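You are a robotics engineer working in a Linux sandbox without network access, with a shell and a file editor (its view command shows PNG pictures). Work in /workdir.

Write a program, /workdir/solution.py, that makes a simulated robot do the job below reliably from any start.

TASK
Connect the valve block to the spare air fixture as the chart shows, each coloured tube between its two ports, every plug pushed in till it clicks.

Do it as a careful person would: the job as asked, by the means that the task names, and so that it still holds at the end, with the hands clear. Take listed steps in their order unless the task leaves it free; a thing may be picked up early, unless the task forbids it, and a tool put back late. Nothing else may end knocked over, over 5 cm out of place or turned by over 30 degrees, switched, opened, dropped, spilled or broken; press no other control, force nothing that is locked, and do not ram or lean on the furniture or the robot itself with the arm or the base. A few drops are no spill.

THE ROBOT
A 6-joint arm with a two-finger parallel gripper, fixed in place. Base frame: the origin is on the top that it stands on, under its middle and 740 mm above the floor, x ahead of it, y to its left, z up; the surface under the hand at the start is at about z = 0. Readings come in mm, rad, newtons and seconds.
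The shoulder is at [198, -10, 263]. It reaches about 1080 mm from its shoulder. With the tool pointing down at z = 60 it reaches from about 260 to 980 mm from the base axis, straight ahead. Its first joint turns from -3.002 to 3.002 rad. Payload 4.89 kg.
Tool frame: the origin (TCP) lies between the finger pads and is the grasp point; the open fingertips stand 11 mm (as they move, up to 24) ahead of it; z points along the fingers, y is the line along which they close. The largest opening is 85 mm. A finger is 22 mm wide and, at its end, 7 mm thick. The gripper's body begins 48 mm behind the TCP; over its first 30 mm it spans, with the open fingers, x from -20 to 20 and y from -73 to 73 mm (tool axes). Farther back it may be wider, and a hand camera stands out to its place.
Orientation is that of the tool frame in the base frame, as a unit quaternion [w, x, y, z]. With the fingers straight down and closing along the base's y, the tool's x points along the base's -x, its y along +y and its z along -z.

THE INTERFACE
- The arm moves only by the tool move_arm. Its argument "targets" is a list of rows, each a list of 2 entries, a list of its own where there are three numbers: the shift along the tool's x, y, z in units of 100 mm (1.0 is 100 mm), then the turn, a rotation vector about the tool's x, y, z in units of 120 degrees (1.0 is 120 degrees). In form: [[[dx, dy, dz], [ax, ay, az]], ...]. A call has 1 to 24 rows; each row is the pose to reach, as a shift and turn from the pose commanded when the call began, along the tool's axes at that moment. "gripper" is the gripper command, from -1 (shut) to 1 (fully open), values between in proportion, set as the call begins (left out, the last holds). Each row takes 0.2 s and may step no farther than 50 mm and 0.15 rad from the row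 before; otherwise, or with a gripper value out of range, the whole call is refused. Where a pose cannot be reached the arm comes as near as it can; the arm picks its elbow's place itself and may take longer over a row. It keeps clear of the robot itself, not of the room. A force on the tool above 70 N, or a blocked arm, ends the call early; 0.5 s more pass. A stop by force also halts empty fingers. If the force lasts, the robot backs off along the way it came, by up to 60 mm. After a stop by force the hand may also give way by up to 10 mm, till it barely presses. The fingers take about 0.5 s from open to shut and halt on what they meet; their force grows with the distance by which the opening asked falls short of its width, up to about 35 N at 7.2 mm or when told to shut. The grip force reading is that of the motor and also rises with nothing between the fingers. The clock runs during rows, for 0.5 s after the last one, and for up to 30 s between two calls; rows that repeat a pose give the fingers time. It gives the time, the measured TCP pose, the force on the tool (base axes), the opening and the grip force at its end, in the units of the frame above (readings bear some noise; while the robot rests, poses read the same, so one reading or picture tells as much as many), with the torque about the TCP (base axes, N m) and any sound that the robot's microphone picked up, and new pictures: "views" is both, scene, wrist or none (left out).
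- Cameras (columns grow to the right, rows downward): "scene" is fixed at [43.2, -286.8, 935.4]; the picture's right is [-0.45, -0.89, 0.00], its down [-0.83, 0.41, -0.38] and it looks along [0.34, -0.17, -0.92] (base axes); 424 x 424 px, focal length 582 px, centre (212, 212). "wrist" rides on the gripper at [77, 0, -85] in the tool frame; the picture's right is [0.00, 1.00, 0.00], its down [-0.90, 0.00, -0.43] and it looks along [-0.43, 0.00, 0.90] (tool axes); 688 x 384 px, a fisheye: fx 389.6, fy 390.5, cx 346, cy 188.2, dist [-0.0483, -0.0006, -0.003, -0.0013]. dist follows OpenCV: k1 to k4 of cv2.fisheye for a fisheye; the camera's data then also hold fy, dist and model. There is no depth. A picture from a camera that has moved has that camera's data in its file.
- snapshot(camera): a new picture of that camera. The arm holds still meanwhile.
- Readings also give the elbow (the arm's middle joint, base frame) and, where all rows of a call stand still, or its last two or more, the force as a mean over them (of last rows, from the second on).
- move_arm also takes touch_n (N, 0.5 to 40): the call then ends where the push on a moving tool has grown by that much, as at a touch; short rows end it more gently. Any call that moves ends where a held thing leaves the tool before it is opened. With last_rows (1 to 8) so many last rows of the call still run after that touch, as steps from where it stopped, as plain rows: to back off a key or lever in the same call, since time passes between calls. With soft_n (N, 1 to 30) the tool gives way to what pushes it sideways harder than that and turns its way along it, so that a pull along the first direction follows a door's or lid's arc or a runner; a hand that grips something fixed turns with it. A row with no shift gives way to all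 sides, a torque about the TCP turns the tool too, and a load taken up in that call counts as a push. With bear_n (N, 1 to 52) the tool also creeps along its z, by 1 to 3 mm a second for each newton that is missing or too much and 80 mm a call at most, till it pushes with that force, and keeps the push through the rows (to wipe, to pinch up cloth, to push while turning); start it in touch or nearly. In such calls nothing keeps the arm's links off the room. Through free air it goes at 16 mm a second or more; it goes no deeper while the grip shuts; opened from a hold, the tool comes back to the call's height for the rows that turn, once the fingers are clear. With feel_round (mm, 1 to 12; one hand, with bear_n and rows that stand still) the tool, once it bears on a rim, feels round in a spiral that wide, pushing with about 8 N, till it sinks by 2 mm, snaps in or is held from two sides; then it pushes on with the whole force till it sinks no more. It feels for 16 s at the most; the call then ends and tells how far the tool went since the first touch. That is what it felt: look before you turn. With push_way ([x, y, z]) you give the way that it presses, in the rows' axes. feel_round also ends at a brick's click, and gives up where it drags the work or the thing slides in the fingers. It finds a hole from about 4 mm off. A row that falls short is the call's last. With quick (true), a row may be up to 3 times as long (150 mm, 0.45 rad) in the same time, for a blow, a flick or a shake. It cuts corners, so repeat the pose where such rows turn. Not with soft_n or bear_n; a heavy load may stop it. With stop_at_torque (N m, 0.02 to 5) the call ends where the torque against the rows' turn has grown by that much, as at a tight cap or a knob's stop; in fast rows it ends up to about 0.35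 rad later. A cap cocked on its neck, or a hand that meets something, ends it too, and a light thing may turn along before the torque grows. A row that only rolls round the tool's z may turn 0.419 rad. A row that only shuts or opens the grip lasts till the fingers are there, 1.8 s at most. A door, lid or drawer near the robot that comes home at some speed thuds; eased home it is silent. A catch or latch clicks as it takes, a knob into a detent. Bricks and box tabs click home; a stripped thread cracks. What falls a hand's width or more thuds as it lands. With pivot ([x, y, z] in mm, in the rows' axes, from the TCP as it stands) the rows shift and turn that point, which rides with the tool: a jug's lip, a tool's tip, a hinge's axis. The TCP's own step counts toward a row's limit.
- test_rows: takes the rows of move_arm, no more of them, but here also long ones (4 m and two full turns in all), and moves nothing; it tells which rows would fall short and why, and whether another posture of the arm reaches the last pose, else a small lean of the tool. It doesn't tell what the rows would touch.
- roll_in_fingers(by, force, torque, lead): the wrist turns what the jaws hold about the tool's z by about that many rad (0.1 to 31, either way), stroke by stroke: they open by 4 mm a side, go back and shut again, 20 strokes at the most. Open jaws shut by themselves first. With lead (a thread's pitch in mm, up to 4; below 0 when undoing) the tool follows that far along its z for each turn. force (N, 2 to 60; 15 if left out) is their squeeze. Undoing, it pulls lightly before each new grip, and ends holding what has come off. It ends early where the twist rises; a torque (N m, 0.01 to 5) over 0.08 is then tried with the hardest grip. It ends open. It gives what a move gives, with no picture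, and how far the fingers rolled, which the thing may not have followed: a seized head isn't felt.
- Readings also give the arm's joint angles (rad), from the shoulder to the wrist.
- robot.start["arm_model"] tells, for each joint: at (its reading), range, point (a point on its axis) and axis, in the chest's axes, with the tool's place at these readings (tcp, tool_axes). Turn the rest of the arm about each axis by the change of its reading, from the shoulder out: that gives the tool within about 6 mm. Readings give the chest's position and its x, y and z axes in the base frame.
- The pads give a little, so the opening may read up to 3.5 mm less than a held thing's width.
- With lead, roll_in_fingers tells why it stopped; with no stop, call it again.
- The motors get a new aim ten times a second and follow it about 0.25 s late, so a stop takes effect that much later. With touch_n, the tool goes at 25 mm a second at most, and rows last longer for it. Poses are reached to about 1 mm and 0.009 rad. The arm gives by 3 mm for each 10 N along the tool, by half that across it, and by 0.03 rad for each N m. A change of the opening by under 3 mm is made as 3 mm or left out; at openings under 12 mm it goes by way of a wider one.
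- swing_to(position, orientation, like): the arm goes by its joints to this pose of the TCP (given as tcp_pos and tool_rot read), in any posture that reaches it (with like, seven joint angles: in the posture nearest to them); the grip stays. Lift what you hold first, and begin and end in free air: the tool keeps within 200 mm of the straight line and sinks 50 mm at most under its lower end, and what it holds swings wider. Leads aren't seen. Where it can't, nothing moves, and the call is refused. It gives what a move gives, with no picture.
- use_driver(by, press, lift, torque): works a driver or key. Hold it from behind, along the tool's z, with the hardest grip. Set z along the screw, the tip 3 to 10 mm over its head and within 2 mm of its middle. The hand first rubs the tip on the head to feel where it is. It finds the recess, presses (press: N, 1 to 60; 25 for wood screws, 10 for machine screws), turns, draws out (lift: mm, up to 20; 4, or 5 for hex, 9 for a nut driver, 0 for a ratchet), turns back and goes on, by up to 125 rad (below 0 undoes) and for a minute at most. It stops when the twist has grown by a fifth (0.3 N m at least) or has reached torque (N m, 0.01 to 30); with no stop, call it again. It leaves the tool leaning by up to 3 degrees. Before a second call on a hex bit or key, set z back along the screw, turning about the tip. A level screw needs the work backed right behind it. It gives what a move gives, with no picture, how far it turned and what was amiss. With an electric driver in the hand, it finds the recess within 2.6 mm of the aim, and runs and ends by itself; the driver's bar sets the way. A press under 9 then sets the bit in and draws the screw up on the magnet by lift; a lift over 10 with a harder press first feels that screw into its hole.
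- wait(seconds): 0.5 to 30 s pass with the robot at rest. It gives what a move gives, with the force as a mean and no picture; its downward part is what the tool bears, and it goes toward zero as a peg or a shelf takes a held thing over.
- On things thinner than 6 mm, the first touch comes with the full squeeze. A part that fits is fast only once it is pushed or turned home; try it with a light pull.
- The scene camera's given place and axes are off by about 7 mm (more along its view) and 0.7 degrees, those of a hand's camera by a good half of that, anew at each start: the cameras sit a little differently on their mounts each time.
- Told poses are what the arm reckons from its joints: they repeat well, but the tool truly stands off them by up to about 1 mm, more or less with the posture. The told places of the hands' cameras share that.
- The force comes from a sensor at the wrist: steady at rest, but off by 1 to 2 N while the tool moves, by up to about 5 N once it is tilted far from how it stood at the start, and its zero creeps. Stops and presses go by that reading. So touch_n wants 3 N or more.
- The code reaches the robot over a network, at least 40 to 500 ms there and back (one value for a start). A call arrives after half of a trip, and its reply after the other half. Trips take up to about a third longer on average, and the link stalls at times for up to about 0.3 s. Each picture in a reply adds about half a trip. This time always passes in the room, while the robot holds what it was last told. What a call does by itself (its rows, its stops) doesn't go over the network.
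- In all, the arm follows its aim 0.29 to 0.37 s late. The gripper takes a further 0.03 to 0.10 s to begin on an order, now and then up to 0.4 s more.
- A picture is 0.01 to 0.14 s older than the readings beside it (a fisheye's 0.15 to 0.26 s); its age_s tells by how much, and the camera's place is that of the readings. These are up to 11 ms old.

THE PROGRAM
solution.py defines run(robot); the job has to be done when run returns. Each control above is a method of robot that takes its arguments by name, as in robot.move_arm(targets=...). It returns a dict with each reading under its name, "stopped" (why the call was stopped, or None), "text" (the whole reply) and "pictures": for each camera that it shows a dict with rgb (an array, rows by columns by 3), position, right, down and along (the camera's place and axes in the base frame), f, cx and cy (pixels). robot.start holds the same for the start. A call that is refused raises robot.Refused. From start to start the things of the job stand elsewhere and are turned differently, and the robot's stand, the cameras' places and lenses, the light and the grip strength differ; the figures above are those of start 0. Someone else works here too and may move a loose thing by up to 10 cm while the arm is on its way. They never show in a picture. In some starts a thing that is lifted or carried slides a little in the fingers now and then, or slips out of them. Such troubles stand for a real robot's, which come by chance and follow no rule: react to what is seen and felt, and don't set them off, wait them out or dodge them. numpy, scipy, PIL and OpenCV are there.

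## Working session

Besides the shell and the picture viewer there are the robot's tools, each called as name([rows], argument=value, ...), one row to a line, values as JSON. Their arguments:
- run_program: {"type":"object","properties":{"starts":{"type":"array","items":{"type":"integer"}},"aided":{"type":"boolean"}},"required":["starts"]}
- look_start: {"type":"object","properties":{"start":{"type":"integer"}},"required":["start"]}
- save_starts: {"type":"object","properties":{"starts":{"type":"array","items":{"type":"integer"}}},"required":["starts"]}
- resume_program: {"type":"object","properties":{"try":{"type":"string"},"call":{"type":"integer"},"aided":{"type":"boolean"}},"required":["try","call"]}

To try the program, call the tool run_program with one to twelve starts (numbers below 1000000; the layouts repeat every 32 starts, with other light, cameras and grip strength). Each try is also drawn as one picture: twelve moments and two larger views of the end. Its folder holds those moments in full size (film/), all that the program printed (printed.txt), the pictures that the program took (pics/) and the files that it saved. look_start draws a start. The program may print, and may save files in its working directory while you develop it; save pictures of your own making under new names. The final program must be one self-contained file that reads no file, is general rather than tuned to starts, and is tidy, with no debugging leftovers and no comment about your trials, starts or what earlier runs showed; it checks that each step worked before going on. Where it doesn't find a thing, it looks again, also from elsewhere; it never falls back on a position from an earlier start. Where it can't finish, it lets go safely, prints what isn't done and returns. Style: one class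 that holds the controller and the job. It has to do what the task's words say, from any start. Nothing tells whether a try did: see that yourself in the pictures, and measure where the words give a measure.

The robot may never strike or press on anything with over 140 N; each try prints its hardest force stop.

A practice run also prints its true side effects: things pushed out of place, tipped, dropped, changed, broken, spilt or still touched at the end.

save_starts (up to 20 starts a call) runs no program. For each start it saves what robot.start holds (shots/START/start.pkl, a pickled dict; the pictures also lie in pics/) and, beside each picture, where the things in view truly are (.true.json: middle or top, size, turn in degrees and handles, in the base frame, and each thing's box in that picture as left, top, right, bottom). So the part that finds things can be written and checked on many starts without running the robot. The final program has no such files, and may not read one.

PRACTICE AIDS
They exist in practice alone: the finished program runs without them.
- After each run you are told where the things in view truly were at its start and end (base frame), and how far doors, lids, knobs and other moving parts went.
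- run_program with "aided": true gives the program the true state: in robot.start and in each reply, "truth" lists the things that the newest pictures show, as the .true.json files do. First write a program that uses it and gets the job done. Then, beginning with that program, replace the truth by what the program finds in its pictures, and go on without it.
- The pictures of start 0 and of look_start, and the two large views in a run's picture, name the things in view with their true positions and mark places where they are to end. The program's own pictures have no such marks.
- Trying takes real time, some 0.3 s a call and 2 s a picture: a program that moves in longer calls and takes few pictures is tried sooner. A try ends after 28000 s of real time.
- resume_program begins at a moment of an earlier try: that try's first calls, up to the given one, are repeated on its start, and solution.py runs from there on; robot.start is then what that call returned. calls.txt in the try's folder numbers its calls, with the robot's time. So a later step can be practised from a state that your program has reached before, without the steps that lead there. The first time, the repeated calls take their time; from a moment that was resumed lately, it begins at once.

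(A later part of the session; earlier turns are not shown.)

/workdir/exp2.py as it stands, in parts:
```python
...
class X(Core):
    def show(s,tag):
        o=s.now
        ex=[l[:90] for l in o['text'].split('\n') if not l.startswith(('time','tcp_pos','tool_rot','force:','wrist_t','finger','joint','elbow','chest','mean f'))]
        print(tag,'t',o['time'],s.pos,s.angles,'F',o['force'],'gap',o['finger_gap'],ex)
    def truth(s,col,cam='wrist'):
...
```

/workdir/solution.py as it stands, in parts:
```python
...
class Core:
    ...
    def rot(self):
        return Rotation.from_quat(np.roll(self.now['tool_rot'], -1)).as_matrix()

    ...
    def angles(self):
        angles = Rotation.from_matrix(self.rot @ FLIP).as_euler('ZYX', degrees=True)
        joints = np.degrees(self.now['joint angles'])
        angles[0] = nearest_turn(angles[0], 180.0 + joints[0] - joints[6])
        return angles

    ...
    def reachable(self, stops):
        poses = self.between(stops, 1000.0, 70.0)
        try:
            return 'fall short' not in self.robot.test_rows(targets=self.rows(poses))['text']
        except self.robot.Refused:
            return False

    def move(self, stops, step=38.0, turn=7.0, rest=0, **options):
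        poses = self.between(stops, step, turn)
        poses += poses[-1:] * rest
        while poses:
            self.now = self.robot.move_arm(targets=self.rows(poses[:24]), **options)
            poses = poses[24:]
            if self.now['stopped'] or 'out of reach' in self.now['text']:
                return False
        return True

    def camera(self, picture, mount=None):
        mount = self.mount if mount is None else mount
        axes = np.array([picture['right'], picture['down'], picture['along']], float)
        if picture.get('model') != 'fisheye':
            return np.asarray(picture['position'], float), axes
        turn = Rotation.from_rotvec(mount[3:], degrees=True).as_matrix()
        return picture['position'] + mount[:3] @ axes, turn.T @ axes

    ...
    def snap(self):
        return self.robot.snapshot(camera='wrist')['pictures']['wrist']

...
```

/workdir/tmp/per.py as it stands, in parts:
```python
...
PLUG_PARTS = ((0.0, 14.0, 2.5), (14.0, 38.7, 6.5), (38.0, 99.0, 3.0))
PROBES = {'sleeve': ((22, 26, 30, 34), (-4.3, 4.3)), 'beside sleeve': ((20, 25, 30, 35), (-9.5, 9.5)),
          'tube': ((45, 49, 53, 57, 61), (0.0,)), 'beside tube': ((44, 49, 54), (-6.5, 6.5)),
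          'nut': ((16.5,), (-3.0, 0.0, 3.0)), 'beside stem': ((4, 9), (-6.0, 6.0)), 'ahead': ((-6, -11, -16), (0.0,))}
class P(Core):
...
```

View /workdir/tmp/a.png

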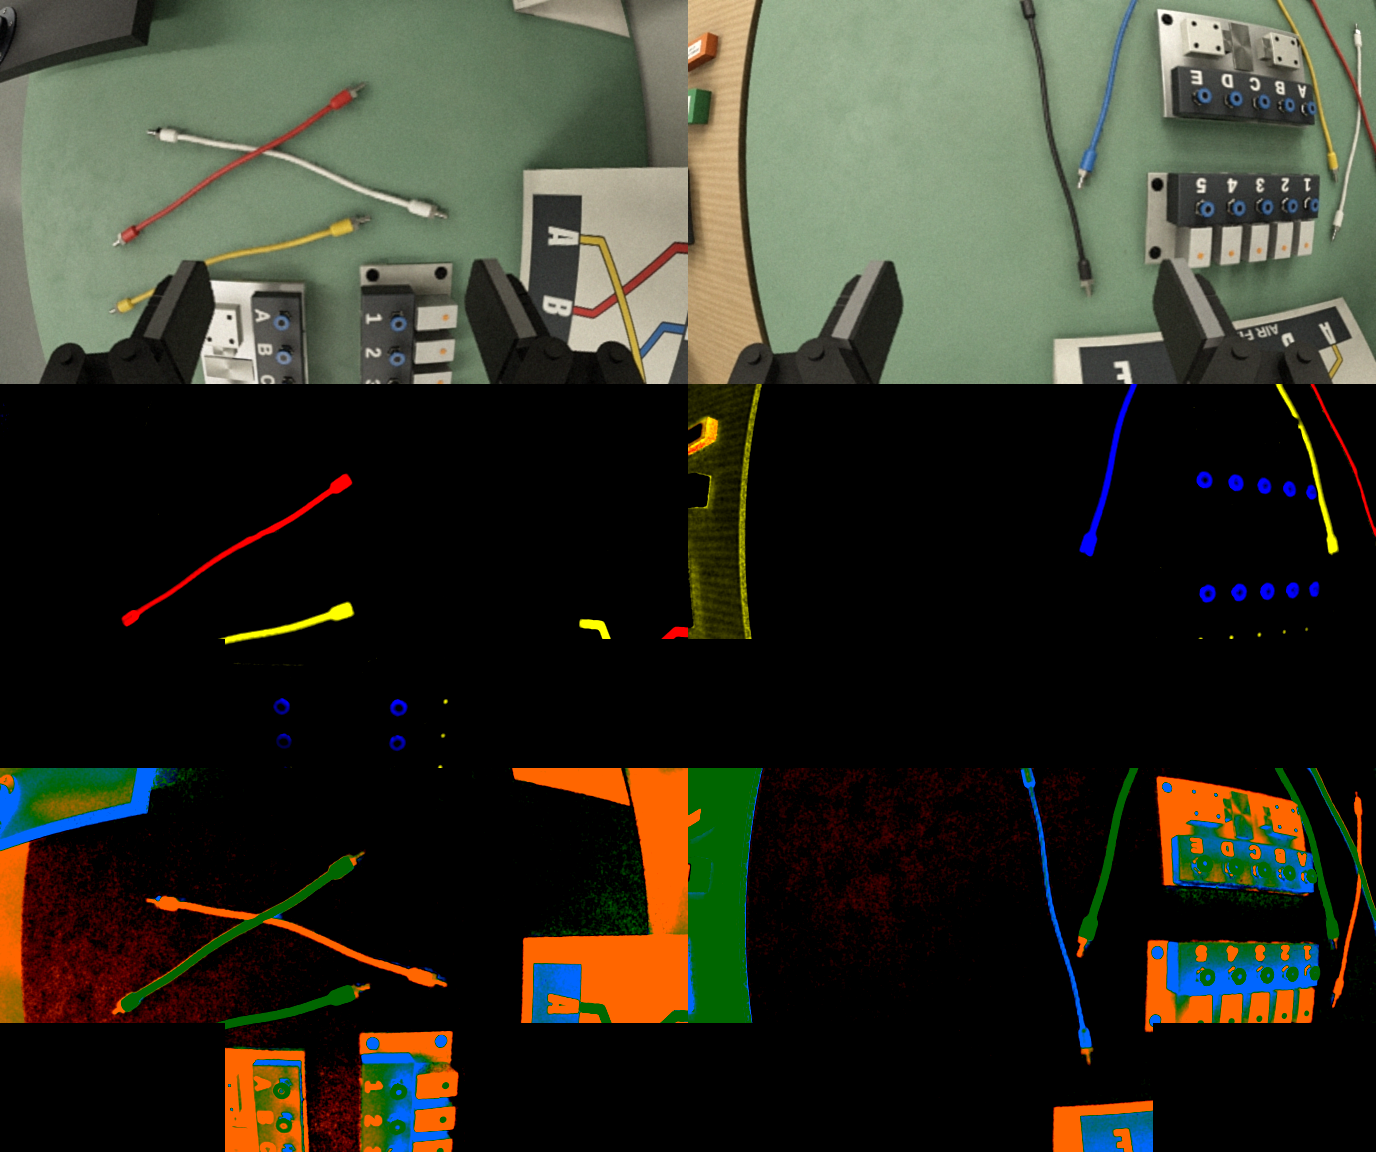

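```bash
cd /workdir; cat > main.py <<'E'
"""Connects a valve block to an air fixture with five coloured tubes, as the chart behind them shows.

Lengths are in mm and angles in degrees. A hand pose is (position, (azimuth, lean, roll)): the azimuth
points to the side that carries the camera, and a positive lean tips the hand's body to that side.
A plug is (x, y, z, azimuth, dip): the middle of its sleeve and the way in which its tip points.
"""
from itertools import product
from types import SimpleNamespace

import cv2
import numpy as np
from scipy import ndimage
from scipy.optimize import least_squares, linear_sum_assignment
from scipy.spatial.transform import Rotation

UP = np.array([0.0, 0.0, 1.0])
FLIP = np.diag([1.0, -1.0, -1.0])
CAMERA_AT = np.array([77.0, 0.0, -85.0])
CAMERA_AIM = np.array([-0.35, 0.0, 0.937])
SAFE_Z = 230.0

FIXTURE, VALVE = 0, 1
PITCH = 36.0
PORT_Z = 54.0
# Block, from and to across its row of ports, half length, height.
BOXES = ((FIXTURE, -101, 18, 100, 11), (FIXTURE, -91, -47, 85, 32), (FIXTURE, -30, 18, 90, 37), (FIXTURE, -8, 8, 80, 80),
         (VALVE, -33, 61, 115, 10), (VALVE, -33, 18, 94, 41), (VALVE, 18, 60, 82, 41), (VALVE, -8, 8, 80, 84))
CHART_FOOT, CHART_RUN, CHART_TOP, CHART_HALF = 134.0, 146.0, 265.0, 215.0

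COLOURS = ('red', 'blue', 'yellow', 'black', 'white')
HUES = {'red': (1.0, -0.13), 'blue': (-0.57, 0.43), 'yellow': (0.13, -0.95)}
SLEEVE = 28.0
# Stem, body and tube of a plug: from and to behind the tip, radius.
PLUG_PARTS = ((0.0, 14.0, 2.5), (14.0, 38.7, 6.5), (38.0, 99.0, 3.0))
# Spots on and round a plug that tell it from other things: behind the tip, beside the axis.
PROBES = {'sleeve': ((22, 26, 30, 34), (-4.3, 4.3)), 'beside sleeve': ((20, 25, 30, 35), (-9.5, 9.5)),
          'tube': ((45, 49, 53, 57, 61), (0.0,)), 'beside tube': ((44, 49, 54), (-6.5, 6.5)),
          'nut': ((16.5,), (-3.0, 0.0, 3.0)), 'beside stem': ((4, 9), (-6.0, 6.0)), 'ahead': ((-6, -11, -16), (0.0,))}


def unit(v):
    return v / np.linalg.norm(v, axis=-1, keepdims=True)


def ramp(x, low, high):
    return np.clip((x - low) / (high - low), 0.0, 1.0)


def pointing(azimuth, dip=0.0):
    a, e = np.radians(azimuth), np.radians(dip)
    return np.stack(np.broadcast_arrays(np.cos(a) * np.cos(e), np.sin(a) * np.cos(e), -np.sin(e)), -1)


def bearing(v):
    return float(np.degrees(np.arctan2(v[1], v[0])))


def nearest_turn(angle, to):
    return to + (angle - to + 180.0) % 360.0 - 180.0


def within_wrist_range(azimuth, place):
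    return nearest_turn(azimuth, bearing(place) + 165.0)


def frame(angles):
    return Rotation.from_euler('ZYX', angles, degrees=True).as_matrix() @ FLIP


def angles_of(rot):
    return Rotation.from_matrix(rot @ FLIP).as_euler('ZYX', degrees=True)


def at_height(place, z):
    return np.array([place[0], place[1], z])


def level_grid(centre, half, cell):
    g = np.arange(-int(half / cell), int(half / cell) + 1) * cell
    return np.stack(np.broadcast_arrays(centre[0] + g[None, :], centre[1] + g[:, None], centre[2]), -1)


def view_of(target, azimuth, lean, distance):
    angles = np.array([within_wrist_range(azimuth, target), lean, 0.0])
    return target - frame(angles) @ (CAMERA_AT + distance * CAMERA_AIM), angles


class TubeFitter:
    def __init__(self, robot):
        self.robot = robot
        self.now = robot.start
        self.mount = np.zeros(6)
        self.ports = None
        self.ahead = 0.0
        self.chart_side = None
        self.held = None
        self.last_seen = {}

    # ---- moving the arm

    @property
    def pos(self):
        return np.array(self.now['tcp_pos'], float)

    @property
    def rot(self):
        return Rotation.from_quat(np.roll(self.now['tool_rot'], -1)).as_matrix()

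    @property
    def angles(self):
        angles, joints = angles_of(self.rot), np.degrees(self.now['joint angles'])
        angles[0] = nearest_turn(angles[0], 180.0 + joints[0] - joints[6])
        return angles

    def between(self, stops, step, turn):
        poses, (p0, a0) = [], (self.pos, self.angles)
        for p1, a1 in stops:
            p1, a1 = np.asarray(p1, float), np.asarray(a1, float)
            count = int(max(np.linalg.norm(p1 - p0) / step, np.abs(a1 - a0).sum() / turn)) + 1
            poses += [(p0 + (p1 - p0) * t, a0 + (a1 - a0) * t) for t in np.arange(1, count + 1) / count]
            p0, a0 = p1, a1
        return poses

    def rows(self, poses):
        here, rot = self.pos, self.rot
        return [[(rot.T @ (p - here) / 100.0).tolist(),
                 (Rotation.from_matrix(rot.T @ frame(a)).as_rotvec(degrees=True) / 120.0).tolist()]
                for p, a in poses]

    def reachable(self, stops):
        try:
            return 'fall short' not in self.robot.test_rows(targets=self.rows(self.between(stops, 1000.0, 70.0)))['text']
        except self.robot.Refused:
            return False

    def move(self, stops, step=38.0, turn=7.0, rest=0, opening=None, **options):
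        """Goes through the stops in straight lines; False where that was cut short."""
        poses = self.between(stops, step, turn)
        poses += poses[-1:] * rest
        if opening is not None:
            options['gripper'] = min(opening / 42.5 - 1.0, 1.0)
        while poses:
            self.now = self.robot.move_arm(targets=self.rows(poses[:24]), **options)
            poses = poses[24:]
            if self.now['stopped'] or 'out of reach' in self.now['text']:
                return False
        return True

    def grip(self, opening):
        self.move([(self.pos, self.angles)], rest=1, opening=opening)

    def way_up(self):
        if self.pos[2] > SAFE_Z - 15.0:
            return []
        return [(at_height(self.pos, SAFE_Z), self.angles * [1.0, 0.3, 0.0])]

    def let_go(self):
        """Opens a little, draws the fingers off the tube and rises."""
        self.grip(21.0)
        self.held = None
        self.move([(self.pos - 35.0 * self.rot[:, 2], self.angles)], step=15.0)
        self.move(self.way_up())

    # ---- the room round the blocks

    def beside(self, block, across, along, z):
        return at_height(self.ports[block, 2] + across * pointing(self.ahead) + along * pointing(self.ahead + 90.0), z)

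    def room_for(self, pose, opening):
        """The least distance between the hand in this pose and the table, the blocks or the chart."""
        half = opening / 2.0
        fingers = [(x, side * y, z, 0.0) for x in (-11, 11) for side in (-1, 1)
                   for y, z in ((6.5, 24), (half + 7, 24), (half + 9, 5), (half + 16, -12))]
        knuckles = [(0, side * y, z, 16) for side in (-1, 1) for y, z in ((half + 22, -28), (55, -58))]
        body = [(0, 0, -70, 32), (77, 0, -85, 26), (0, 0, -115, 42), (0, 0, -165, 50), (0, 0, -215, 55), (0, 0, -260, 58)]
        balls = np.array(fingers + knuckles + body, float)
        points = pose[0] + balls[:, :3] @ frame(pose[1]).T
        local = (points - self.ports[:, 2, None] * [1, 1, 0]) @ np.array([pointing(self.ahead), pointing(self.ahead + 90.0), UP]).T
        gaps = [points[:, 2]]
        for block, near, far, length, top in BOXES:
            u, v, z = local[block].T
            gaps.append(np.linalg.norm(np.maximum([near - u, u - far, np.abs(v) - length, z - top], 0.0), axis=0) - 1.0)
        u, v, z = local[VALVE].T
        front = ((CHART_FOOT - u) * CHART_TOP + z * CHART_RUN) / np.hypot(CHART_RUN, CHART_TOP)
        aside = -1.0 if self.chart_side is None else np.abs(v - self.chart_side) - CHART_HALF
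        gaps.append(np.maximum(np.maximum(front, z - CHART_TOP), aside) - 6.0)
        return float((np.min(gaps, 0) - balls[:, 3]).min())

    # ---- cameras

    def camera(self, picture, mount=None):
        mount = self.mount if mount is None else mount
        axes = np.array([picture['right'], picture['down'], picture['along']], float)
        if picture.get('model') != 'fisheye':
            return np.asarray(picture['position'], float), axes
        turn = Rotation.from_rotvec(mount[3:], degrees=True).as_matrix()
        return picture['position'] + mount[:3] @ axes, turn.T @ axes

    def project(self, picture, points, mount=None):
        place, axes = self.camera(picture, mount)
        c = (points - place) @ axes.T
        if picture.get('model') == 'fisheye':
            side = np.maximum(np.hypot(c[..., 0], c[..., 1]), 1e-9)
            theta = np.arctan2(side, c[..., 2])
            scale = theta * np.polyval(np.r_[picture['dist'][::-1], 1.0], theta ** 2) / side
        else:
            scale = 1.0 / np.maximum(c[..., 2], 1e-3)
        pixels = np.stack([picture['cx'] + picture['f'] * c[..., 0] * scale,
                           picture['cy'] + picture.get('fy', picture['f']) * c[..., 1] * scale], -1)
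        pixels[c[..., 2] < 10.0] = -99.0
        return pixels

    def sample(self, picture, image, points):
        pixels = self.project(picture, points).astype(np.float32).reshape(-1, points.shape[-2], 2)
        return cv2.remap(image, pixels, None, cv2.INTER_LINEAR).reshape(points.shape[:-1] + image.shape[2:])

    def snap(self):
        picture = dict(self.robot.snapshot(camera='wrist')['pictures']['wrist'])
        picture['hand'] = (self.pos, self.rot, self.now['finger_gap'])
        return picture

    def snap_from(self, pose):
        """A picture from this pose, or None where the hand can't get there."""
        stops = self.way_up() + [pose]
        if self.reachable(stops) and self.move(stops, rest=1, opening=85.0):
            return self.snap()
        return None

    def look(self, spot, azimuth, distance):
        """Three pictures of a spot from above, spread across the given azimuth."""
        spreads = ((-170, 0, 170), (-250, -85, 85), (-85, 85, 250), (-250, -125, 0), (0, 125, 250))
        for turn, spread in product((0.0, 180.0, 35.0, -35.0, 90.0, -90.0), spreads):
            place, angles = view_of(spot, azimuth + turn, -12.0, distance)
            place[2] = max(place[2], SAFE_Z)
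            poses = [(place + shift * frame(angles)[:, 1], angles) for shift in spread]
            poses = min(poses, poses[::-1], key=lambda row: np.linalg.norm(row[0][0] - self.pos))
            if all(self.room_for(pose, 85.0) > 10.0 for pose in poses) and self.reachable(self.way_up() + poses):
                return [picture for picture in map(self.snap_from, poses) if picture is not None]
        return []

    def maps(self, picture):
        """For each tube colour an image of three layers: has that colour, is not the mat, is not hidden by the fingers."""
        if 'maps' in picture:
            return picture['maps']
        tone = np.log(cv2.GaussianBlur(picture['rgb'].astype(np.float32), (0, 0), 0.6) + 8.0)
        hue, light = tone[..., [0, 2]] - tone[..., 1:2], tone.mean(2)
        mat = (hue.sum(2) < -0.25) & (np.abs(hue[..., 0] - hue[..., 1]) < 0.35) & (light > 3.8)
        mat |= mat.sum() < 500
        hue = hue - np.median(hue[mat], axis=0)
        off = np.linalg.norm(hue, axis=2)
        bare = (mat & (off < 0.07)).astype(np.float32)
        light = light - ((cv2.GaussianBlur(light * bare, (0, 0), 14) + 0.02 * np.median(light[mat]))
                         / (cv2.GaussianBlur(bare, (0, 0), 14) + 0.02))
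        tint = hue - np.float32([0.19, 0.15])
        strength = np.linalg.norm(tint, axis=2)
        own = {'black': ramp(strength, 0.4, 0.28) * ramp(light, -0.25, -0.7),
               'white': ramp(strength, 0.2, 0.1) * ramp(light, -0.35, 0.0)}
        for colour, ideal in HUES.items():
            along = tint @ unit(np.float32(ideal))
            own[colour] = ramp(along / np.linalg.norm(ideal), 0.2, 0.65) * ramp(along / (strength + 1e-3), 0.7, 0.88)
        thing = np.maximum(ramp(off, 0.08, 0.17), ramp(light, -0.45, -0.8))
        pos, rot, gap = picture['hand']
        reach = 24.0 - 13.0 * (gap / 85.0) ** 2.3
        (left, top), (right, _) = self.project(picture, pos + np.array([[11, -gap / 2, reach], [11, gap / 2, reach]]) @ rot.T)
        rows, cols = np.indices(light.shape)
        seen = (rows < top - 6) | ((cols > left + 6) & (cols < right - 6))
        picture['maps'] = {colour: (np.dstack([own[colour], thing, seen]) * seen[..., None]).astype(np.float32) for colour in COLOURS}
        return picture['maps']

    def gather(self, picture, colour, points):
        return self.sample(picture, self.maps(picture)[colour], points)

    # ---- finding the ports and reading the chart

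    def find_rows(self, picture):
        """Two parallel rows of five blue collars, roughly, or None."""
        place, axes = self.camera(picture)
        if axes[2, 2] > -0.1:
            return None
        cell = 1.5
        grid = level_grid(place + axes[2] * (PORT_Z - place[2]) / axes[2, 2], 450.0, cell)
        tone = np.log(picture['rgb'].astype(np.float32) + 12.0)
        blue = tone[..., 2] - 0.5 * (tone[..., 0] + tone[..., 1])
        top = self.sample(picture, blue - np.median(blue) - 0.1, grid).clip(0.0, 0.5)
        radius = np.linalg.norm(level_grid(np.zeros(3), 16.0, cell), axis=-1)
        ring, halo = (radius > 3.5) & (radius < 7.5), (radius > 11.0) & (radius < 16.0)
        kernel = (ring / ring.sum() - 2.5 * halo / halo.sum()).astype(np.float32)
        score = cv2.GaussianBlur(cv2.filter2D(top, -1, kernel), (0, 0), 1.0)
        peaks = (score == ndimage.maximum_filter(score, 9)) & (score > 0.03)
        spots, weights = grid[peaks], np.minimum(score[peaks], 0.2)
        lines = []
        for i, j in zip(*np.triu_indices(len(spots), 1)):
            if abs(np.linalg.norm(spots[i] - spots[j]) - 4 * PITCH) < 14.0:
                line = np.linspace(spots[i], spots[j], 5)
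                misses = np.linalg.norm(line[:, None] - spots[None], axis=2)
                hits = misses.min(1) < 4.0
                if hits.sum() >= 4:
                    lines.append((weights[misses.argmin(1)][hits].sum(), line))
        best, pair = 0.0, None
        for i, j in zip(*np.triu_indices(len(lines), 1)):
            (wa, a), (wb, b) = lines[i], lines[j]
            along, offset = unit(a[4] - a[0]), b[2] - a[2]
            parallel = along @ unit(b[4] - b[0])
            if abs(parallel) > 0.9 and abs(along @ offset) < 60.0 and 60.0 < np.linalg.norm(offset) < 200.0 and wa + wb > best:
                best, pair = wa + wb, np.array([a, b if parallel > 0 else b[::-1]])
        return pair

    def bore_pixel(self, picture, port, search):
        """Where the picture shows the middle of the bore next to this place, or None."""
        cell = 0.4
        rgb = self.sample(picture, picture['rgb'].astype(np.float32), level_grid(port, search + 6.4, cell))
        radius = np.linalg.norm(level_grid(np.zeros(3), 6.4, cell), axis=-1)
        collar = np.clip(radius - 2.8, 0.0, 1.0).astype(np.float32)
        mask = (radius < 6.2).astype(np.float32)
        score = np.nan_to_num(cv2.matchTemplate(rgb[..., 2], collar, cv2.TM_CCOEFF_NORMED, mask=mask), posinf=0, neginf=0)
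        blue = cv2.matchTemplate(rgb[..., 2] - rgb[..., 0], collar * mask / (collar * mask).sum(), cv2.TM_CCORR)
        row, col = np.unravel_index(np.argmax(score * (blue > 0.5 * blue.max())), score.shape)
        if score[row, col] < 0.8 or blue[row, col] < 10.0 or min(row, col) < 1 or max(row, col) > len(score) - 2:
            return None
        shift = [0.5 * (a - c) / min(a - 2 * b + c, -1e-9)
                 for a, b, c in (score[row, col - 1:col + 2], score[row - 1:row + 2, col])]
        offset = (np.array([col, row]) + shift - (len(score) - 1) / 2) * cell
        return self.project(picture, port + np.r_[offset, 0.0])

    def calibrate(self, pictures, rows):
        """Fits the ten ports together with the camera's seat on the hand; None where the fit is poor."""
        ports, mount = rows.reshape(-1, 3), self.mount
        for search in (16.0, 3.0):
            seen = []
            for picture in pictures:
                pixels = [self.bore_pixel(picture, port, search) for port in ports]
                found = [i for i, pixel in enumerate(pixels) if pixel is not None]
                if found:
                    seen.append((picture, found, np.array([pixels[i] for i in found])))

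            def misfit(x):
                where = x[6:].reshape(-1, 3)
                parts = [(self.project(picture, where[found], x[:6]) - pixels).ravel() for picture, found, pixels in seen]
                even = np.diff(where.reshape(2, 5, 3), 2, axis=1).ravel()
                return np.concatenate(parts + [2.0 * even, x[:3] / 12.0, x[3:6] / 1.2])

            fit = least_squares(misfit, np.r_[self.mount, ports.ravel()], loss='soft_l1', f_scale=0.5)
            self.mount, ports = fit.x[:6], fit.x[6:].reshape(-1, 3)
        count = sum(len(found) for _, found, _ in seen)
        if count < 30 or np.median(np.abs(fit.fun[:2 * count])) > 0.5:
            self.mount = mount
            return None
        return ports.reshape(2, 5, 3)

    def survey(self):
        """Finds the ports. The valve block has the higher row; ports count from the left as seen from the fixture."""
        self.move([(at_height(self.pos, max(self.pos[2], 330.0)), self.angles)], opening=85.0)
        rows = self.find_rows(self.robot.start['pictures']['scene'])
        below = at_height(self.pos, PORT_Z)
        spots = [] if rows is None else [rows.mean((0, 1))] * 2
        spots += [below + [x, y, 0.0] for x in (170.0, 0.0, 340.0) for y in (0.0, 170.0, -170.0)]
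        for spot in spots:
            first = self.snap_from(view_of(spot, 180.0, -22.0, 370.0))
            rows = None if first is None else self.find_rows(first)
            if rows is None:
                continue
            views = ((235, 5, 215), (180, 25, 230), (135, -30, 230), (90, 0, 260), (20, -15, 250))
            pictures = [first] + [self.snap_from(view_of(rows.mean((0, 1)), *view)) for view in views]
            ports = self.calibrate([picture for picture in pictures if picture is not None], rows)
            if ports is not None:
                ports = ports[np.argsort(ports[..., 2].mean(1))]
                along = (ports[:, 0] - ports[:, 4]).sum(0)
                self.ports = ports if np.cross(ports[VALVE, 2] - ports[FIXTURE, 2], along)[2] > 0 else ports[:, ::-1]
                self.ahead = bearing((self.ports[:, 0] - self.ports[:, 4]).sum(0)) - 90.0
                return True
        return False

    def chart_in(self, picture):
        """Reads which colour leaves each place on the chart's two dark bands: {colour: (fixture port, valve port)} or None."""
        slope, left = unit(CHART_RUN * pointing(self.ahead) + CHART_TOP * UP), pointing(self.ahead + 90.0)
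        ups, sides = np.mgrid[-60.0:360.0, 420.0:-420.0:-1.0]
        points = self.beside(VALVE, CHART_FOOT, 0.0, 0.0) + ups[..., None] * slope + sides[..., None] * left
        flat = {colour: self.gather(picture, colour, points)[..., 0] for colour in COLOURS}
        dark = cv2.morphologyEx((flat['black'] > 0.4).astype(np.uint8), cv2.MORPH_CLOSE, np.ones((1, 25), np.uint8))
        dark = cv2.morphologyEx(dark, cv2.MORPH_OPEN, np.ones((9, 101), np.uint8))
        labels, count = ndimage.label(dark)
        bands = [np.argwhere(labels == label) for label in range(1, count + 1)]
        bands = sorted((band for band in bands if 280 < np.ptp(band[:, 1]) < 480 and np.ptp(band[:, 0]) < 110), key=lambda band: band[:, 0].mean())
        if len(bands) != 2:
            return None
        slots = []
        for band, inward in zip(bands, (1, -1)):
            shares = np.zeros((5, 5))
            for slot in range(5):
                col = int(band[:, 1].min() + (0.1 + 0.2 * slot) * np.ptp(band[:, 1]))
                row = inward * (inward * band[np.abs(band[:, 1] - col) < 25, 0]).max() + inward * 10
                shares[:4, slot] = [flat[colour][row - 3:row + 4, col - 12:col + 13].mean() for colour in COLOURS[:4]]
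            order = linear_sum_assignment(-shares)[1]
            if shares[range(4), order[:4]].min() < 0.25:
                return None
            slots.append(order)
        self.chart_side = float(sides[0, (bands[0][:, 1].min() + bands[0][:, 1].max()) // 2])
        return {colour: (int(f), int(v)) for colour, f, v in zip(COLOURS, *slots)}

    def read_chart(self):
        for along, (lean, distance) in product((-40.0, 80.0, -160.0), ((22.0, 420.0), (10.0, 380.0))):
            target = self.beside(VALVE, CHART_FOOT + 0.6 * CHART_RUN, along, 0.6 * CHART_TOP)
            picture = self.snap_from(view_of(target, self.ahead + 180.0, lean, distance))
            chart = None if picture is None else self.chart_in(picture)
            if chart:
                return chart
        return None

    # ---- finding plugs

    def facing(self, picture, plug, back, side):
        """Points on the plane through the plug's axis that faces the camera."""
        way = pointing(plug[..., 3], plug[..., 4])
        across = unit(np.cross(way, plug[..., :3] - self.camera(picture)[0]))
        return plug[..., None, :3] + way[..., None, :] * (SLEEVE - back[:, None]) + across[..., None, :] * side[:, None]

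    def likeness(self, pictures, colour, plug):
        """From 0 to 1, how well the pictures show a plug of this colour there; takes many plugs at once."""
        spots = [(name, s, w) for name, (backs, sides) in PROBES.items() for s in backs for w in sides]
        names, back, side = (np.array(column) for column in zip(*spots))
        total, count = 0.0, 0.0
        for picture in pictures:
            got = self.gather(picture, colour, self.facing(picture, plug, back, side))
            own = {name: got[..., names == name, 0].mean(-1) for name in PROBES}
            score = ((own['sleeve'] - own['beside sleeve']).clip(0) * (own['tube'] - own['beside tube']).clip(0) ** 0.5
                     * (1 - own['beside stem']) * (1 - 0.7 * own['ahead']) * (0.5 + 0.5 * got[..., names == 'nut', 1].mean(-1)))
            seen = got[..., 2].mean(-1) > 0.85
            total, count = total + score * seen, count + seen
        return total / np.maximum(count, min(len(pictures), 2))

    def fit_plug(self, pictures, colour, plug, lying=False):
        """Moves a plug till its outline matches the pictures."""
        back, side = (g.ravel() for g in np.meshgrid(np.arange(5.0, 56.0), np.arange(-10.0, 10.1)))
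        for blur in (1.0, 0.5):
            views = []
            for picture in pictures:
                points, place = self.facing(picture, plug, back, side), self.camera(picture)[0]
                own, thing, seen = self.gather(picture, colour, points).T
                views.append((place, unit(points - place), np.where(back > 23, own, thing), (seen > 0.99) * np.where(back > 23, 1.0, 0.5)))

            def misfit(x):
                way, parts = pointing(*x[3:]), []
                for place, rays, shown, weight in views:
                    origin, cos = place - x[:3] - SLEEVE * way, -rays @ way
                    nearest = origin + rays * ((-(origin @ way) * cos - rays @ origin) / (1.0001 - cos ** 2))[:, None]
                    s, sin = -nearest @ way, np.sqrt(1.0001 - cos ** 2)
                    w = np.sqrt(np.maximum((nearest ** 2).sum(1) - s ** 2, 0.0))
                    outside = np.min([np.maximum(w - r, (np.abs(s - (a + b) / 2) - (b - a) / 2) * sin
                                                 - np.sqrt(np.maximum(r * r - w * w, 0.0)) * np.abs(cos))
                                      for a, b, r in PLUG_PARTS], 0)
                    parts.append(weight * (0.5 - 0.5 * np.tanh(0.5 * outside / blur) - shown))
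                return np.concatenate(parts + [[50.0 * lying * (x[2] - 6.2), 20.0 * lying * x[4]], 0.02 * (x - plug)])

            plug = least_squares(misfit, plug, x_scale=[1, 1, 1, 3, 3], max_nfev=15).x
        if not lying and (plug[2] < 5.0 or (plug[2] < 7.5 and abs(plug[4]) < 6.0)):
            return self.fit_plug(pictures, colour, plug, lying=True)
        return plug

    def find_plugs(self, pictures, colour, centre, half, top):
        """The plugs of this colour in a square round the centre, up to a height; the clearest first."""
        if len(pictures) < 2:
            return []
        cell = 2.0
        radius = np.linalg.norm(level_grid(np.zeros(3), 16.0, cell), axis=-1)
        rim, halo = (radius > 2.5) & (radius < 6.0), (radius > 11.0) & (radius < 16.5)
        kernel = (rim / rim.sum() - halo / halo.sum()).astype(np.float32)
        grids = np.array([level_grid(at_height(centre, z), half, cell) for z in np.arange(6.5, top, 6.0)])
        layers = (sum(self.gather(picture, colour, grid) for picture in pictures) for grid in grids)
        blobs = np.array([cv2.filter2D((got[..., 0] / np.maximum(got[..., 2], 2.0)) ** 2, -1, kernel) for got in layers])
        peaks = (blobs == ndimage.maximum_filter(blobs, (3, 5, 5))) & (blobs > 0.15)
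        turns = np.array(list(product(np.arange(0.0, 360.0, 10.0), np.arange(-15.0, min(top, 80.0), 15.0))))
        guesses = []
        for spot in grids[peaks][np.argsort(-blobs[peaks])[:60]]:
            plugs = np.vstack([np.c_[spot + slide * pointing(*turns.T), turns] for slide in (-4.0, 0.0, 4.0)])
            scores = self.likeness(pictures, colour, plugs)
            guesses.append((scores.max(), plugs[scores.argmax()]))
        found = []
        for score, plug in sorted(guesses, key=lambda guess: -guess[0])[:6]:
            if score > 0.12 and all(np.linalg.norm(plug[:3] - other[:3]) > 15.0 for _, other in found):
                plug = self.fit_plug(pictures, colour, plug)
                found.append((float(self.likeness(pictures, colour, plug)), plug))
        return [plug for score, plug in sorted(found, key=lambda pair: -pair[0]) if score > 0.3 and abs(plug[4]) < 78.0]

    def measure(self, colour, plug):
        """Looks at a plug from both its sides: (plug, pictures), or None where it isn't there any more."""
        pictures = self.look(plug[:3], plug[3], 315.0)
        plugs = self.find_plugs(pictures, colour, plug[:3], 40.0, plug[2] + 25.0)
        return (plugs[0], pictures) if plugs else None

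    # ---- taking hold

    def clutter(self, pictures, pose, opening):
        """How much of the room that the fingers need shows as taken in every picture."""
        cells = np.array(list(product((-11, -4, 4, 11), np.linspace(9.5, opening / 2 + 7.5, 4), (23, 16, 9, 2))))
        points = pose[0] + np.vstack([cells, cells * [1, -1, 1]]) @ frame(pose[1]).T
        points[:, 2] = np.maximum(points[:, 2], 3.0)
        layers = np.array([self.gather(picture, 'red', points) for picture in pictures])
        return float((layers[..., 1] + 1.0 - layers[..., 2]).min(0).sum())

    def approach(self, pose):
        place, angles = pose
        return self.way_up() + [(at_height(place, max(SAFE_Z, place[2] + 90.0)), angles * [1.0, 0.5, 0.5]),
                                (place + 70.0 * UP, angles), (place + 25.0 * UP, angles)]

    def plan_grasp(self, plug, pictures, slants):
        """The freest grasp in reach, or None. The slant lies between fingers and plug; below 0 the camera is on the tube's side."""
        way, options = pointing(*plug[3:]), []
        for (rank, slant), spin, opening, depth in product(enumerate(slants), (0, 15, -15, 30, -30), (24.0, 19.0), (10.0, 7.5, 5.3)):
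            sin, cos = np.sin(np.radians(slant)), np.cos(np.radians(slant))
            inward = min(11.0, depth / max(abs(cos), 1e-6) / 2.0)
            sleeve = np.array([(inward - 11.0) * np.sign(sin * cos), 0.0, 24.0 - (depth - inward * abs(cos)) / abs(sin)])
            rot = Rotation.from_rotvec(spin * way, degrees=True).as_matrix() @ frame(self.attitude(slant, *plug[3:]))
            place, angles = plug[:3] - rot @ sleeve, angles_of(rot)
            angles[0] = within_wrist_range(angles[0], place)
            if min(self.room_for((place + lift * UP, angles), opening) for lift in (0.0, 25.0, 70.0)) > 0.5:
                clutter = self.clutter(pictures, (place, angles), opening)
                cost = clutter + 0.8 * rank + abs(spin) / 20.0 + (10.0 - depth) / 4.0 + (24.0 - opening) / 8.0
                options.append(SimpleNamespace(cost=cost, clutter=clutter, plug=plug, slant=slant, spin=spin, opening=opening, pose=(place, angles)))
        beyond_reach = set()
        for grasp in sorted(options, key=lambda grasp: grasp.cost):
            if (grasp.slant, grasp.spin) not in beyond_reach and self.reachable(self.approach(grasp.pose) + [grasp.pose]):
                return grasp
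            beyond_reach.add((grasp.slant, grasp.spin))
        return None

    def holding(self):
        return 10.0 < self.now['finger_gap'] < 16.0

    def take(self, colour, grasp):
        """Checks that the plug is still there, comes down on it and shuts; the hand is up again where that fails."""
        if (self.move(self.approach(grasp.pose), rest=1, opening=grasp.opening)
                and self.likeness([self.snap()], colour, grasp.plug) > 0.12):
            self.move([grasp.pose], step=4.0, rest=1, touch_n=10.0)
            if np.linalg.norm(self.pos - grasp.pose[0]) < 2.5:
                self.grip(0.0)
                if self.holding():
                    tip = grasp.plug[:3] + SLEEVE * pointing(*grasp.plug[3:])
                    self.held = SimpleNamespace(slant=grasp.slant, tip=self.rot.T @ (tip - self.pos) * [1, 0, 1])
                    return True
                self.grip(grasp.opening)
        self.move(self.way_up())
        return False

    @staticmethod
    def attitude(slant, azimuth, dip):
        lean = dip + abs(slant) - 90.0
        return np.array([azimuth, lean, 0.0] if slant > 0 else [azimuth + 180.0, -lean, 0.0])

    @property
    def tip(self):
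        return self.pos + self.rot @ self.held.tip

    def carrying(self, tip, azimuth, dip):
        """The hand pose that puts the held plug's tip there, pointing that way."""
        angles = self.attitude(self.held.slant, azimuth, dip)
        angles[0] = within_wrist_range(angles[0], tip)
        return tip - frame(angles) @ self.held.tip, angles

    def carry(self, stops, step=20.0):
        return self.move(stops, step=step) and self.holding()

    def raise_tube(self, plug):
        """Peels a loose tube off the table till it hangs from the held plug."""
        tip, back = self.tip, -pointing(plug[3])
        upright = 90.0 - abs(self.held.slant)
        routes = [[self.carrying(tip + 40.0 * UP, plug[3], 0.0), self.carrying(tip + 120.0 * UP + 0.3 * run * back, plug[3], 0.3 * upright),
                   self.carrying(at_height(tip + run * back, 360.0), plug[3], 0.8 * upright)] for run in (120.0, 40.0, -40.0)]
        return self.carry(next(filter(self.reachable, routes), routes[0]), step=25.0)

    # ---- plugging in

    def facing_port(self, port, azimuths, way_in):
        """The first of the hand's azimuths at which it can come in, push and draw back."""
        for azimuth in azimuths:
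            place, angles = self.carrying(port - 15.0 * UP, azimuth, 90.0)
            back = place - 35.0 * frame(angles)[:, 2]
            if self.reachable(way_in(azimuth) + [(place, angles + [0.0, 5.0, 0.0]), (back, angles + [0.0, 5.0, 0.0])]):
                return azimuth
        return None

    def push_in(self, port, azimuth):
        """Feels the held plug into the port and pushes till it clicks."""
        for spiral in (4.0, 7.0):
            if not self.carry([self.carrying(port + 10.0 * UP, azimuth, 90.0)], step=6.0):
                return False
            self.move([self.carrying(port + 1.5 * UP, azimuth, 90.0)], step=3.0, rest=1, touch_n=5.0)
            self.now = self.robot.move_arm(targets=[[[0, 0, 0], [0, 0, 0]]] * 3, bear_n=20.0, feel_round=spiral,
                                           push_way=(self.rot.T @ -UP).tolist())
            if 'snap' in str(self.now.get('heard')):
                return True
            self.move([(self.pos + max(port[2] + 10.0 - self.tip[2], 5.0) * UP, self.angles)], step=4.0, touch_n=12.0)
        return False

    def side_of(self, index):
        """The azimuth in which the loose end of a tube in this fixture port is to lie."""
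        return self.ahead + (55.0, 60.0, 72.0, -62.0, -58.0)[index]

    def lay_loose(self, lane):
        """Lays the hanging tube straight along a line on the table, the held plug last."""
        azimuth = self.ahead + 180.0
        start, end = self.beside(FIXTURE, 130.0, lane, 330.0), self.beside(FIXTURE, -150.0, lane, 12.0)
        stops = [(start, 0.8 * (90.0 - abs(self.held.slant))), (at_height(0.5 * (start + end), 150.0), 0.0), (end + 15.0 * UP, 0.0), (end, 0.0)]
        self.carry([self.carrying(tip, azimuth, dip) for tip, dip in stops])
        self.let_go()

    def lay_tied(self, anchor, azimuth):
        """Sets the held end of a half-connected tube down on the table beside the blocks."""
        if self.holding():
            out = pointing(azimuth)
            self.carry(self.swing(anchor, azimuth) + [self.carrying(at_height(anchor + radius * out, z), azimuth, dip)
                                                      for radius, z, dip in ((205.0, 170.0, 20.0), (215.0, 70.0, 35.0), (215.0, 14.0, 35.0))])
        self.let_go()

    def swing(self, anchor, azimuth):
        """The way up and round the tube's plugged end, over the tubes that are connected."""
        start = nearest_turn(bearing(self.tip - anchor), self.ahead)
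        stops = [(start, 205.0, 170.0, 20.0)] + [(turn, 175.0, 250.0, 0.0) for turn in np.linspace(start, azimuth, 5)]
        return [(self.pos + 60.0 * UP, self.angles)] + [self.carrying(at_height(anchor + radius * pointing(turn), z), turn, dip)
                                                        for turn, radius, z, dip in stops]

    def find_loose(self, colour, index):
        """Looks for a loose tube on both sides of the blocks: (its plugs, pictures)."""
        side = 1.0 if index <= 2 else -1.0
        spots = [self.beside(FIXTURE, 30.0, along * side, 0.0) for along in (210.0, -210.0, 0.0, 380.0, -400.0)]
        for spot in ([self.last_seen[colour]] if colour in self.last_seen else []) + spots:
            pictures = self.look(spot, self.ahead + 90.0, 480.0)
            plugs = self.find_plugs(pictures, colour, spot, 330.0, 16.0)[:2]
            if plugs:
                self.last_seen[colour] = at_height(np.mean([plug[:3] - 150.0 * pointing(plug[3]) for plug in plugs], 0), 0.0)
                return plugs, pictures
        return [], []

    def move_aside(self, colour, plugs, pictures):
        """Takes a loose tube in any way that fits and lays it where there is most room."""
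        slants = (60.0, 75.0, 90.0, 110.0, 130.0, -60.0, -90.0, -120.0)
        grasps = [grasp for grasp in (self.plan_grasp(plug, pictures, slants) for plug in plugs) if grasp]
        if not grasps:
            return
        lanes = np.arange(-170.0, -340.0, -20.0)
        views = self.look(self.beside(FIXTURE, 0.0, -250.0, 0.0), self.ahead + 90.0, 480.0)

        def taken(lane):
            points = np.array([self.beside(FIXTURE, u, lane + v, 4.0) for u in np.r_[-160:-90:5, -90:200:20] for v in range(-30, 31, 4)])
            return sum(self.gather(view, colour, points)[:, 1].sum() for view in views)

        lane = min(lanes, key=taken)
        found = self.measure(colour, min(grasps, key=lambda grasp: grasp.cost).plug)
        grasp = found and self.plan_grasp(*found, slants)
        if grasp and self.take(colour, grasp):
            if self.raise_tube(grasp.plug):
                self.last_seen[colour] = self.beside(FIXTURE, 0.0, lane, 0.0)
                self.lay_loose(lane)
            else:
                self.let_go()

    def plug_first_end(self, colour, index):
        """Picks up a loose tube, plugs it into the fixture and leaves its other end lying to the side."""
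        port, out = self.ports[FIXTURE, index], pointing(self.side_of(index))
        plugs, pictures = self.find_loose(colour, index)
        grasps = [grasp for grasp in (self.plan_grasp(plug, pictures, (45.0, 52.0)) for plug in plugs) if grasp]
        grasp = None
        for rough in sorted(grasps, key=lambda rough: rough.cost):
            found = self.measure(colour, rough.plug)
            if not found:
                return False
            grasp = self.plan_grasp(*found, (45.0, 52.0))
            if grasp and grasp.clutter < 4.0:
                break
            grasp = None
        if grasp is None:
            self.move_aside(colour, plugs, pictures)
            return False
        if not self.take(colour, grasp):
            return False

        def way_in(azimuth):
            return [self.carrying(tip, azimuth, dip) for tip, dip in (
                (at_height(port + 150.0 * out, 360.0), 70.0), (port + 150.0 * out + 90.0 * UP, 90.0),
                (port + 110.0 * out + 40.0 * UP, 90.0), (port + 25.0 * UP, 90.0))]

        if self.raise_tube(grasp.plug):
            turns = (15.0, 22.0, 30.0, 38.0, 46.0, 0.0) if index <= 2 else (0.0, 10.0, 20.0, 30.0, 40.0)
            azimuth = self.facing_port(port, [self.ahead + 180.0 + turn for turn in turns], way_in)
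            if azimuth is not None and self.carry(way_in(azimuth)) and self.push_in(port, azimuth):
                self.let_go()
                return True
        if self.holding() and self.carry([(at_height(self.pos, 400.0), self.angles * [1.0, 0.2, 0.0])]):
            self.last_seen[colour] = self.beside(FIXTURE, 0.0, -260.0, 0.0)
            self.lay_loose(-260.0)
        else:
            self.let_go()
        return False

    def find_tied(self, colour, index):
        """Looks round the fixture port for the free end of the tube in it: (plug, pictures) or None."""
        anchor, side = self.ports[FIXTURE, index], self.side_of(index) - self.ahead
        for turn in (0.75 * side, 0.0, 1.6 * side, -side, 180.0, -1.8 * side):
            spot = at_height(anchor + 185.0 * pointing(self.ahead + turn), 20.0)
            pictures = self.look(spot, self.ahead + turn, 315.0)
            for plug in self.find_plugs(pictures, colour, spot, 150.0, 130.0):
                if 50.0 < np.linalg.norm(plug[:3] - anchor) < 300.0:
                    if np.linalg.norm(plug[:3] - spot) < 80.0 and abs(nearest_turn(plug[3] - self.ahead - turn, 0.0)) < 40.0:
                        return plug, pictures
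                    return self.measure(colour, plug)
        return None

    def plug_second_end(self, colour, index, valve_index):
        """Takes the free end of a tube that sits in the fixture and arches it over into the valve block."""
        anchor, port = self.ports[FIXTURE, index], self.ports[VALVE, valve_index]
        rest = self.ahead + 0.75 * (self.side_of(index) - self.ahead)
        found = self.find_tied(colour, index)
        if not found:
            return False
        grasp = self.plan_grasp(*found, (35.0, 28.0))
        if grasp is None:
            grasp = self.plan_grasp(*found, (50.0, 70.0, 90.0, -50.0, -70.0, -90.0))
            if grasp and self.take(colour, grasp):
                self.lay_tied(anchor, rest)
            return False
        if not self.take(colour, grasp):
            return False
        line, span = nearest_turn(bearing(port - anchor), self.ahead), np.linalg.norm((port - anchor)[:2])

        def way_in(azimuth):
            return [self.carrying(at_height(anchor + (span + 55.0) * pointing(line), 170.0), 0.5 * (line + azimuth), 45.0),
                    self.carrying(at_height(anchor + (span + 20.0) * pointing(line), 110.0), azimuth, 80.0),
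                    self.carrying(port + 25.0 * UP, azimuth, 90.0)]

        if self.carry(self.swing(anchor, line)):
            turn = np.clip(line - self.ahead, -15.0, 15.0)
            azimuth = self.facing_port(port, [self.ahead + turn, self.ahead, self.ahead - turn], way_in)
            if azimuth is not None and self.carry(way_in(azimuth)) and self.push_in(port, azimuth):
                self.let_go()
                return True
        self.lay_tied(anchor, rest)
        return False

    # ---- the job

    def run(self):
        if not self.survey():
            print('Not done: the valve block and the fixture were not found.')
            return
        chart = self.read_chart()
        if chart is None:
            print('Not done: the chart could not be read.')
            return
        for colour in sorted(chart, key=lambda colour: (2, 1, 0, 3, 4).index(chart[colour][0])):
            index, valve_index = chart[colour]
            name = f'the {colour} tube ({valve_index + 1} to {"ABCDE"[index]})'
            if not any(self.plug_first_end(colour, index) for _ in range(6)):
                print(f'Not done: {name} is not plugged in.')
            elif not any(self.plug_second_end(colour, index, valve_index) for _ in range(6)):
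                print(f'Not done: {name} is plugged into the fixture only.')
        self.move(self.way_up() + [view_of(self.ports.mean((0, 1)), self.ahead + 90.0, -12.0, 400.0)], opening=85.0)


def run(robot):
    TubeFitter(robot).run()
E
cat > dev.py <<'E'


# ---------------------------------------------------------------- development wrapper
import pickle, time, traceback
np.set_printoptions(precision=1, suppress=True, linewidth=200)
def brief(o):
    return [l[:110] for l in o['text'].split('\n') if l and not l.startswith(('time','tcp_pos','tool_rot','force:','wrist_t','finger','joint','elbow','chest','mean f','truth'))]
class Spy:
    def __init__(s, r): s.r=r; s.start=r.start; s.Refused=r.Refused; s.n=0; s.truth=None
    def move_arm(s, **k):
        o=s.r.move_arm(**k); s.n+=1
        if o['stopped'] or 'out of reach' in o['text'] or o.get('heard') or 'feel_round' in k:
            print('   ! call',s.n,'t',o['time'],'pos',np.array(o['tcp_pos']),'F',o['force'],'gap',o['finger_gap'],brief(o))
        return o
    def snapshot(s, **k):
        o=s.r.snapshot(**k); s.n+=1; s.truth=o.get('truth'); return o
    def test_rows(s, **k):
        s.n+=1; return s.r.test_rows(**k)
    def wait(s, **k):
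        s.n+=1; return s.r.wait(**k)
class Dev(TubeFitter):
    k=0
    def snap(s):
        p=super().snap(); p['truth']=s.robot.truth; p['n']=s.robot.n; return p
    def save(s,tag,**d):
        s.k+=1
        if 'pictures' in d: d['pictures']=[{k:v for k,v in p.items() if k!='maps'} for p in d['pictures']]
        pickle.dump(dict(d,mount=s.mount,ports=s.ports,ahead=s.ahead,chart_side=s.chart_side),open(f'{s.k:03d}_{tag}.pkl','wb'))
    def true(s,pictures,colour,near):
        T=[t for p in pictures[::-1] for t in (p.get('truth') or []) if t['name']==colour+' plug']
        return min(T,key=lambda t:np.linalg.norm(t['centre']-near)) if T else None
    def err(s,pictures,colour,plug):
        c=plug[:3]+8*pointing(*plug[3:]); t=s.true(pictures,colour,c)
        if t is None: return ''
        return 'err %s az %.0f dip %.0f'%(c-t['centre'],(plug[3]-t['yaw'])%180-90,abs(plug[4])-abs(90-t.get('tilt',0)))
    def survey(s):
        r=super().survey(); print('survey',r,s.mount,None if s.ports is None else s.ports[:,2].tolist(),round(s.ahead,1)); return r
    def chart_in(s,p):
        r=super().chart_in(p); s.save('chart',pictures=[p]); print('chart',r,s.chart_side); return r
    def find_plugs(s,pictures,colour,centre,half,top):
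        r=super().find_plugs(pictures,colour,centre,half,top)
        s.save('find',pictures=pictures,colour=colour,centre=centre,half=half,top=top)
        print('  find',s.k,colour,half,'n',s.robot.n,'|'.join(' %.2f %s %s '%(s.likeness(pictures,colour,p),p.round(0),s.err(pictures,colour,p)) for p in r)); return r
    def take(s,colour,g):
        r=super().take(colour,g); s.colour=colour
        print('  take',r,'n',s.robot.n,'slant',g.slant,'spin',g.spin,'open',g.opening,'clut %.1f'%g.clutter,'gap',s.now['finger_gap'],s.held.tip if r else '')
        if r: s.inhand('taken')
        return r
    def inhand(s,tag):
        p=s.snap(); sl=np.radians(s.held.slant); way=s.rot@np.array([np.sin(sl),0,np.cos(sl)]); c=s.tip-20*way
        s.save('hand',pictures=[p],colour=s.colour,held=vars(s.held),tag_=tag)
        t=s.true([p],s.colour,c)
        if t: print('    inhand',tag,'n',s.robot.n,'true-est tool',s.rot.T@(t['centre']-c),'tilt',t.get('tilt',0),'est %.0f'%np.degrees(np.arccos(-way[2])))
    def push_in(s,port,az):
        s.inhand('over')
        r=super().push_in(port,az); print('  push',r,'n',s.robot.n,'az',round(az),'tip-port',s.tip-port,'ang',s.angles); return r
    def plug_first_end(s,c,i):
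        print('== first',c,'n',s.robot.n,'t',s.now['time']); return super().plug_first_end(c,i)
    def plug_second_end(s,c,i,j):
        print('== second',c,'n',s.robot.n,'t',s.now['time']); return super().plug_second_end(c,i,j)
    def move_aside(s,*a):
        print('  ASIDE',a[0]); return super().move_aside(*a)
    def lay_tied(s,*a):
        print('  LAY TIED'); return super().lay_tied(*a)
    def lay_loose(s,*a):
        print('  LAY LOOSE',a); return super().lay_loose(*a)
def run(robot):
    Dev(Spy(robot)).run()
E
cat main.py dev.py > solution.py; python3 -c "import solution"
```

```text
(no output)
```

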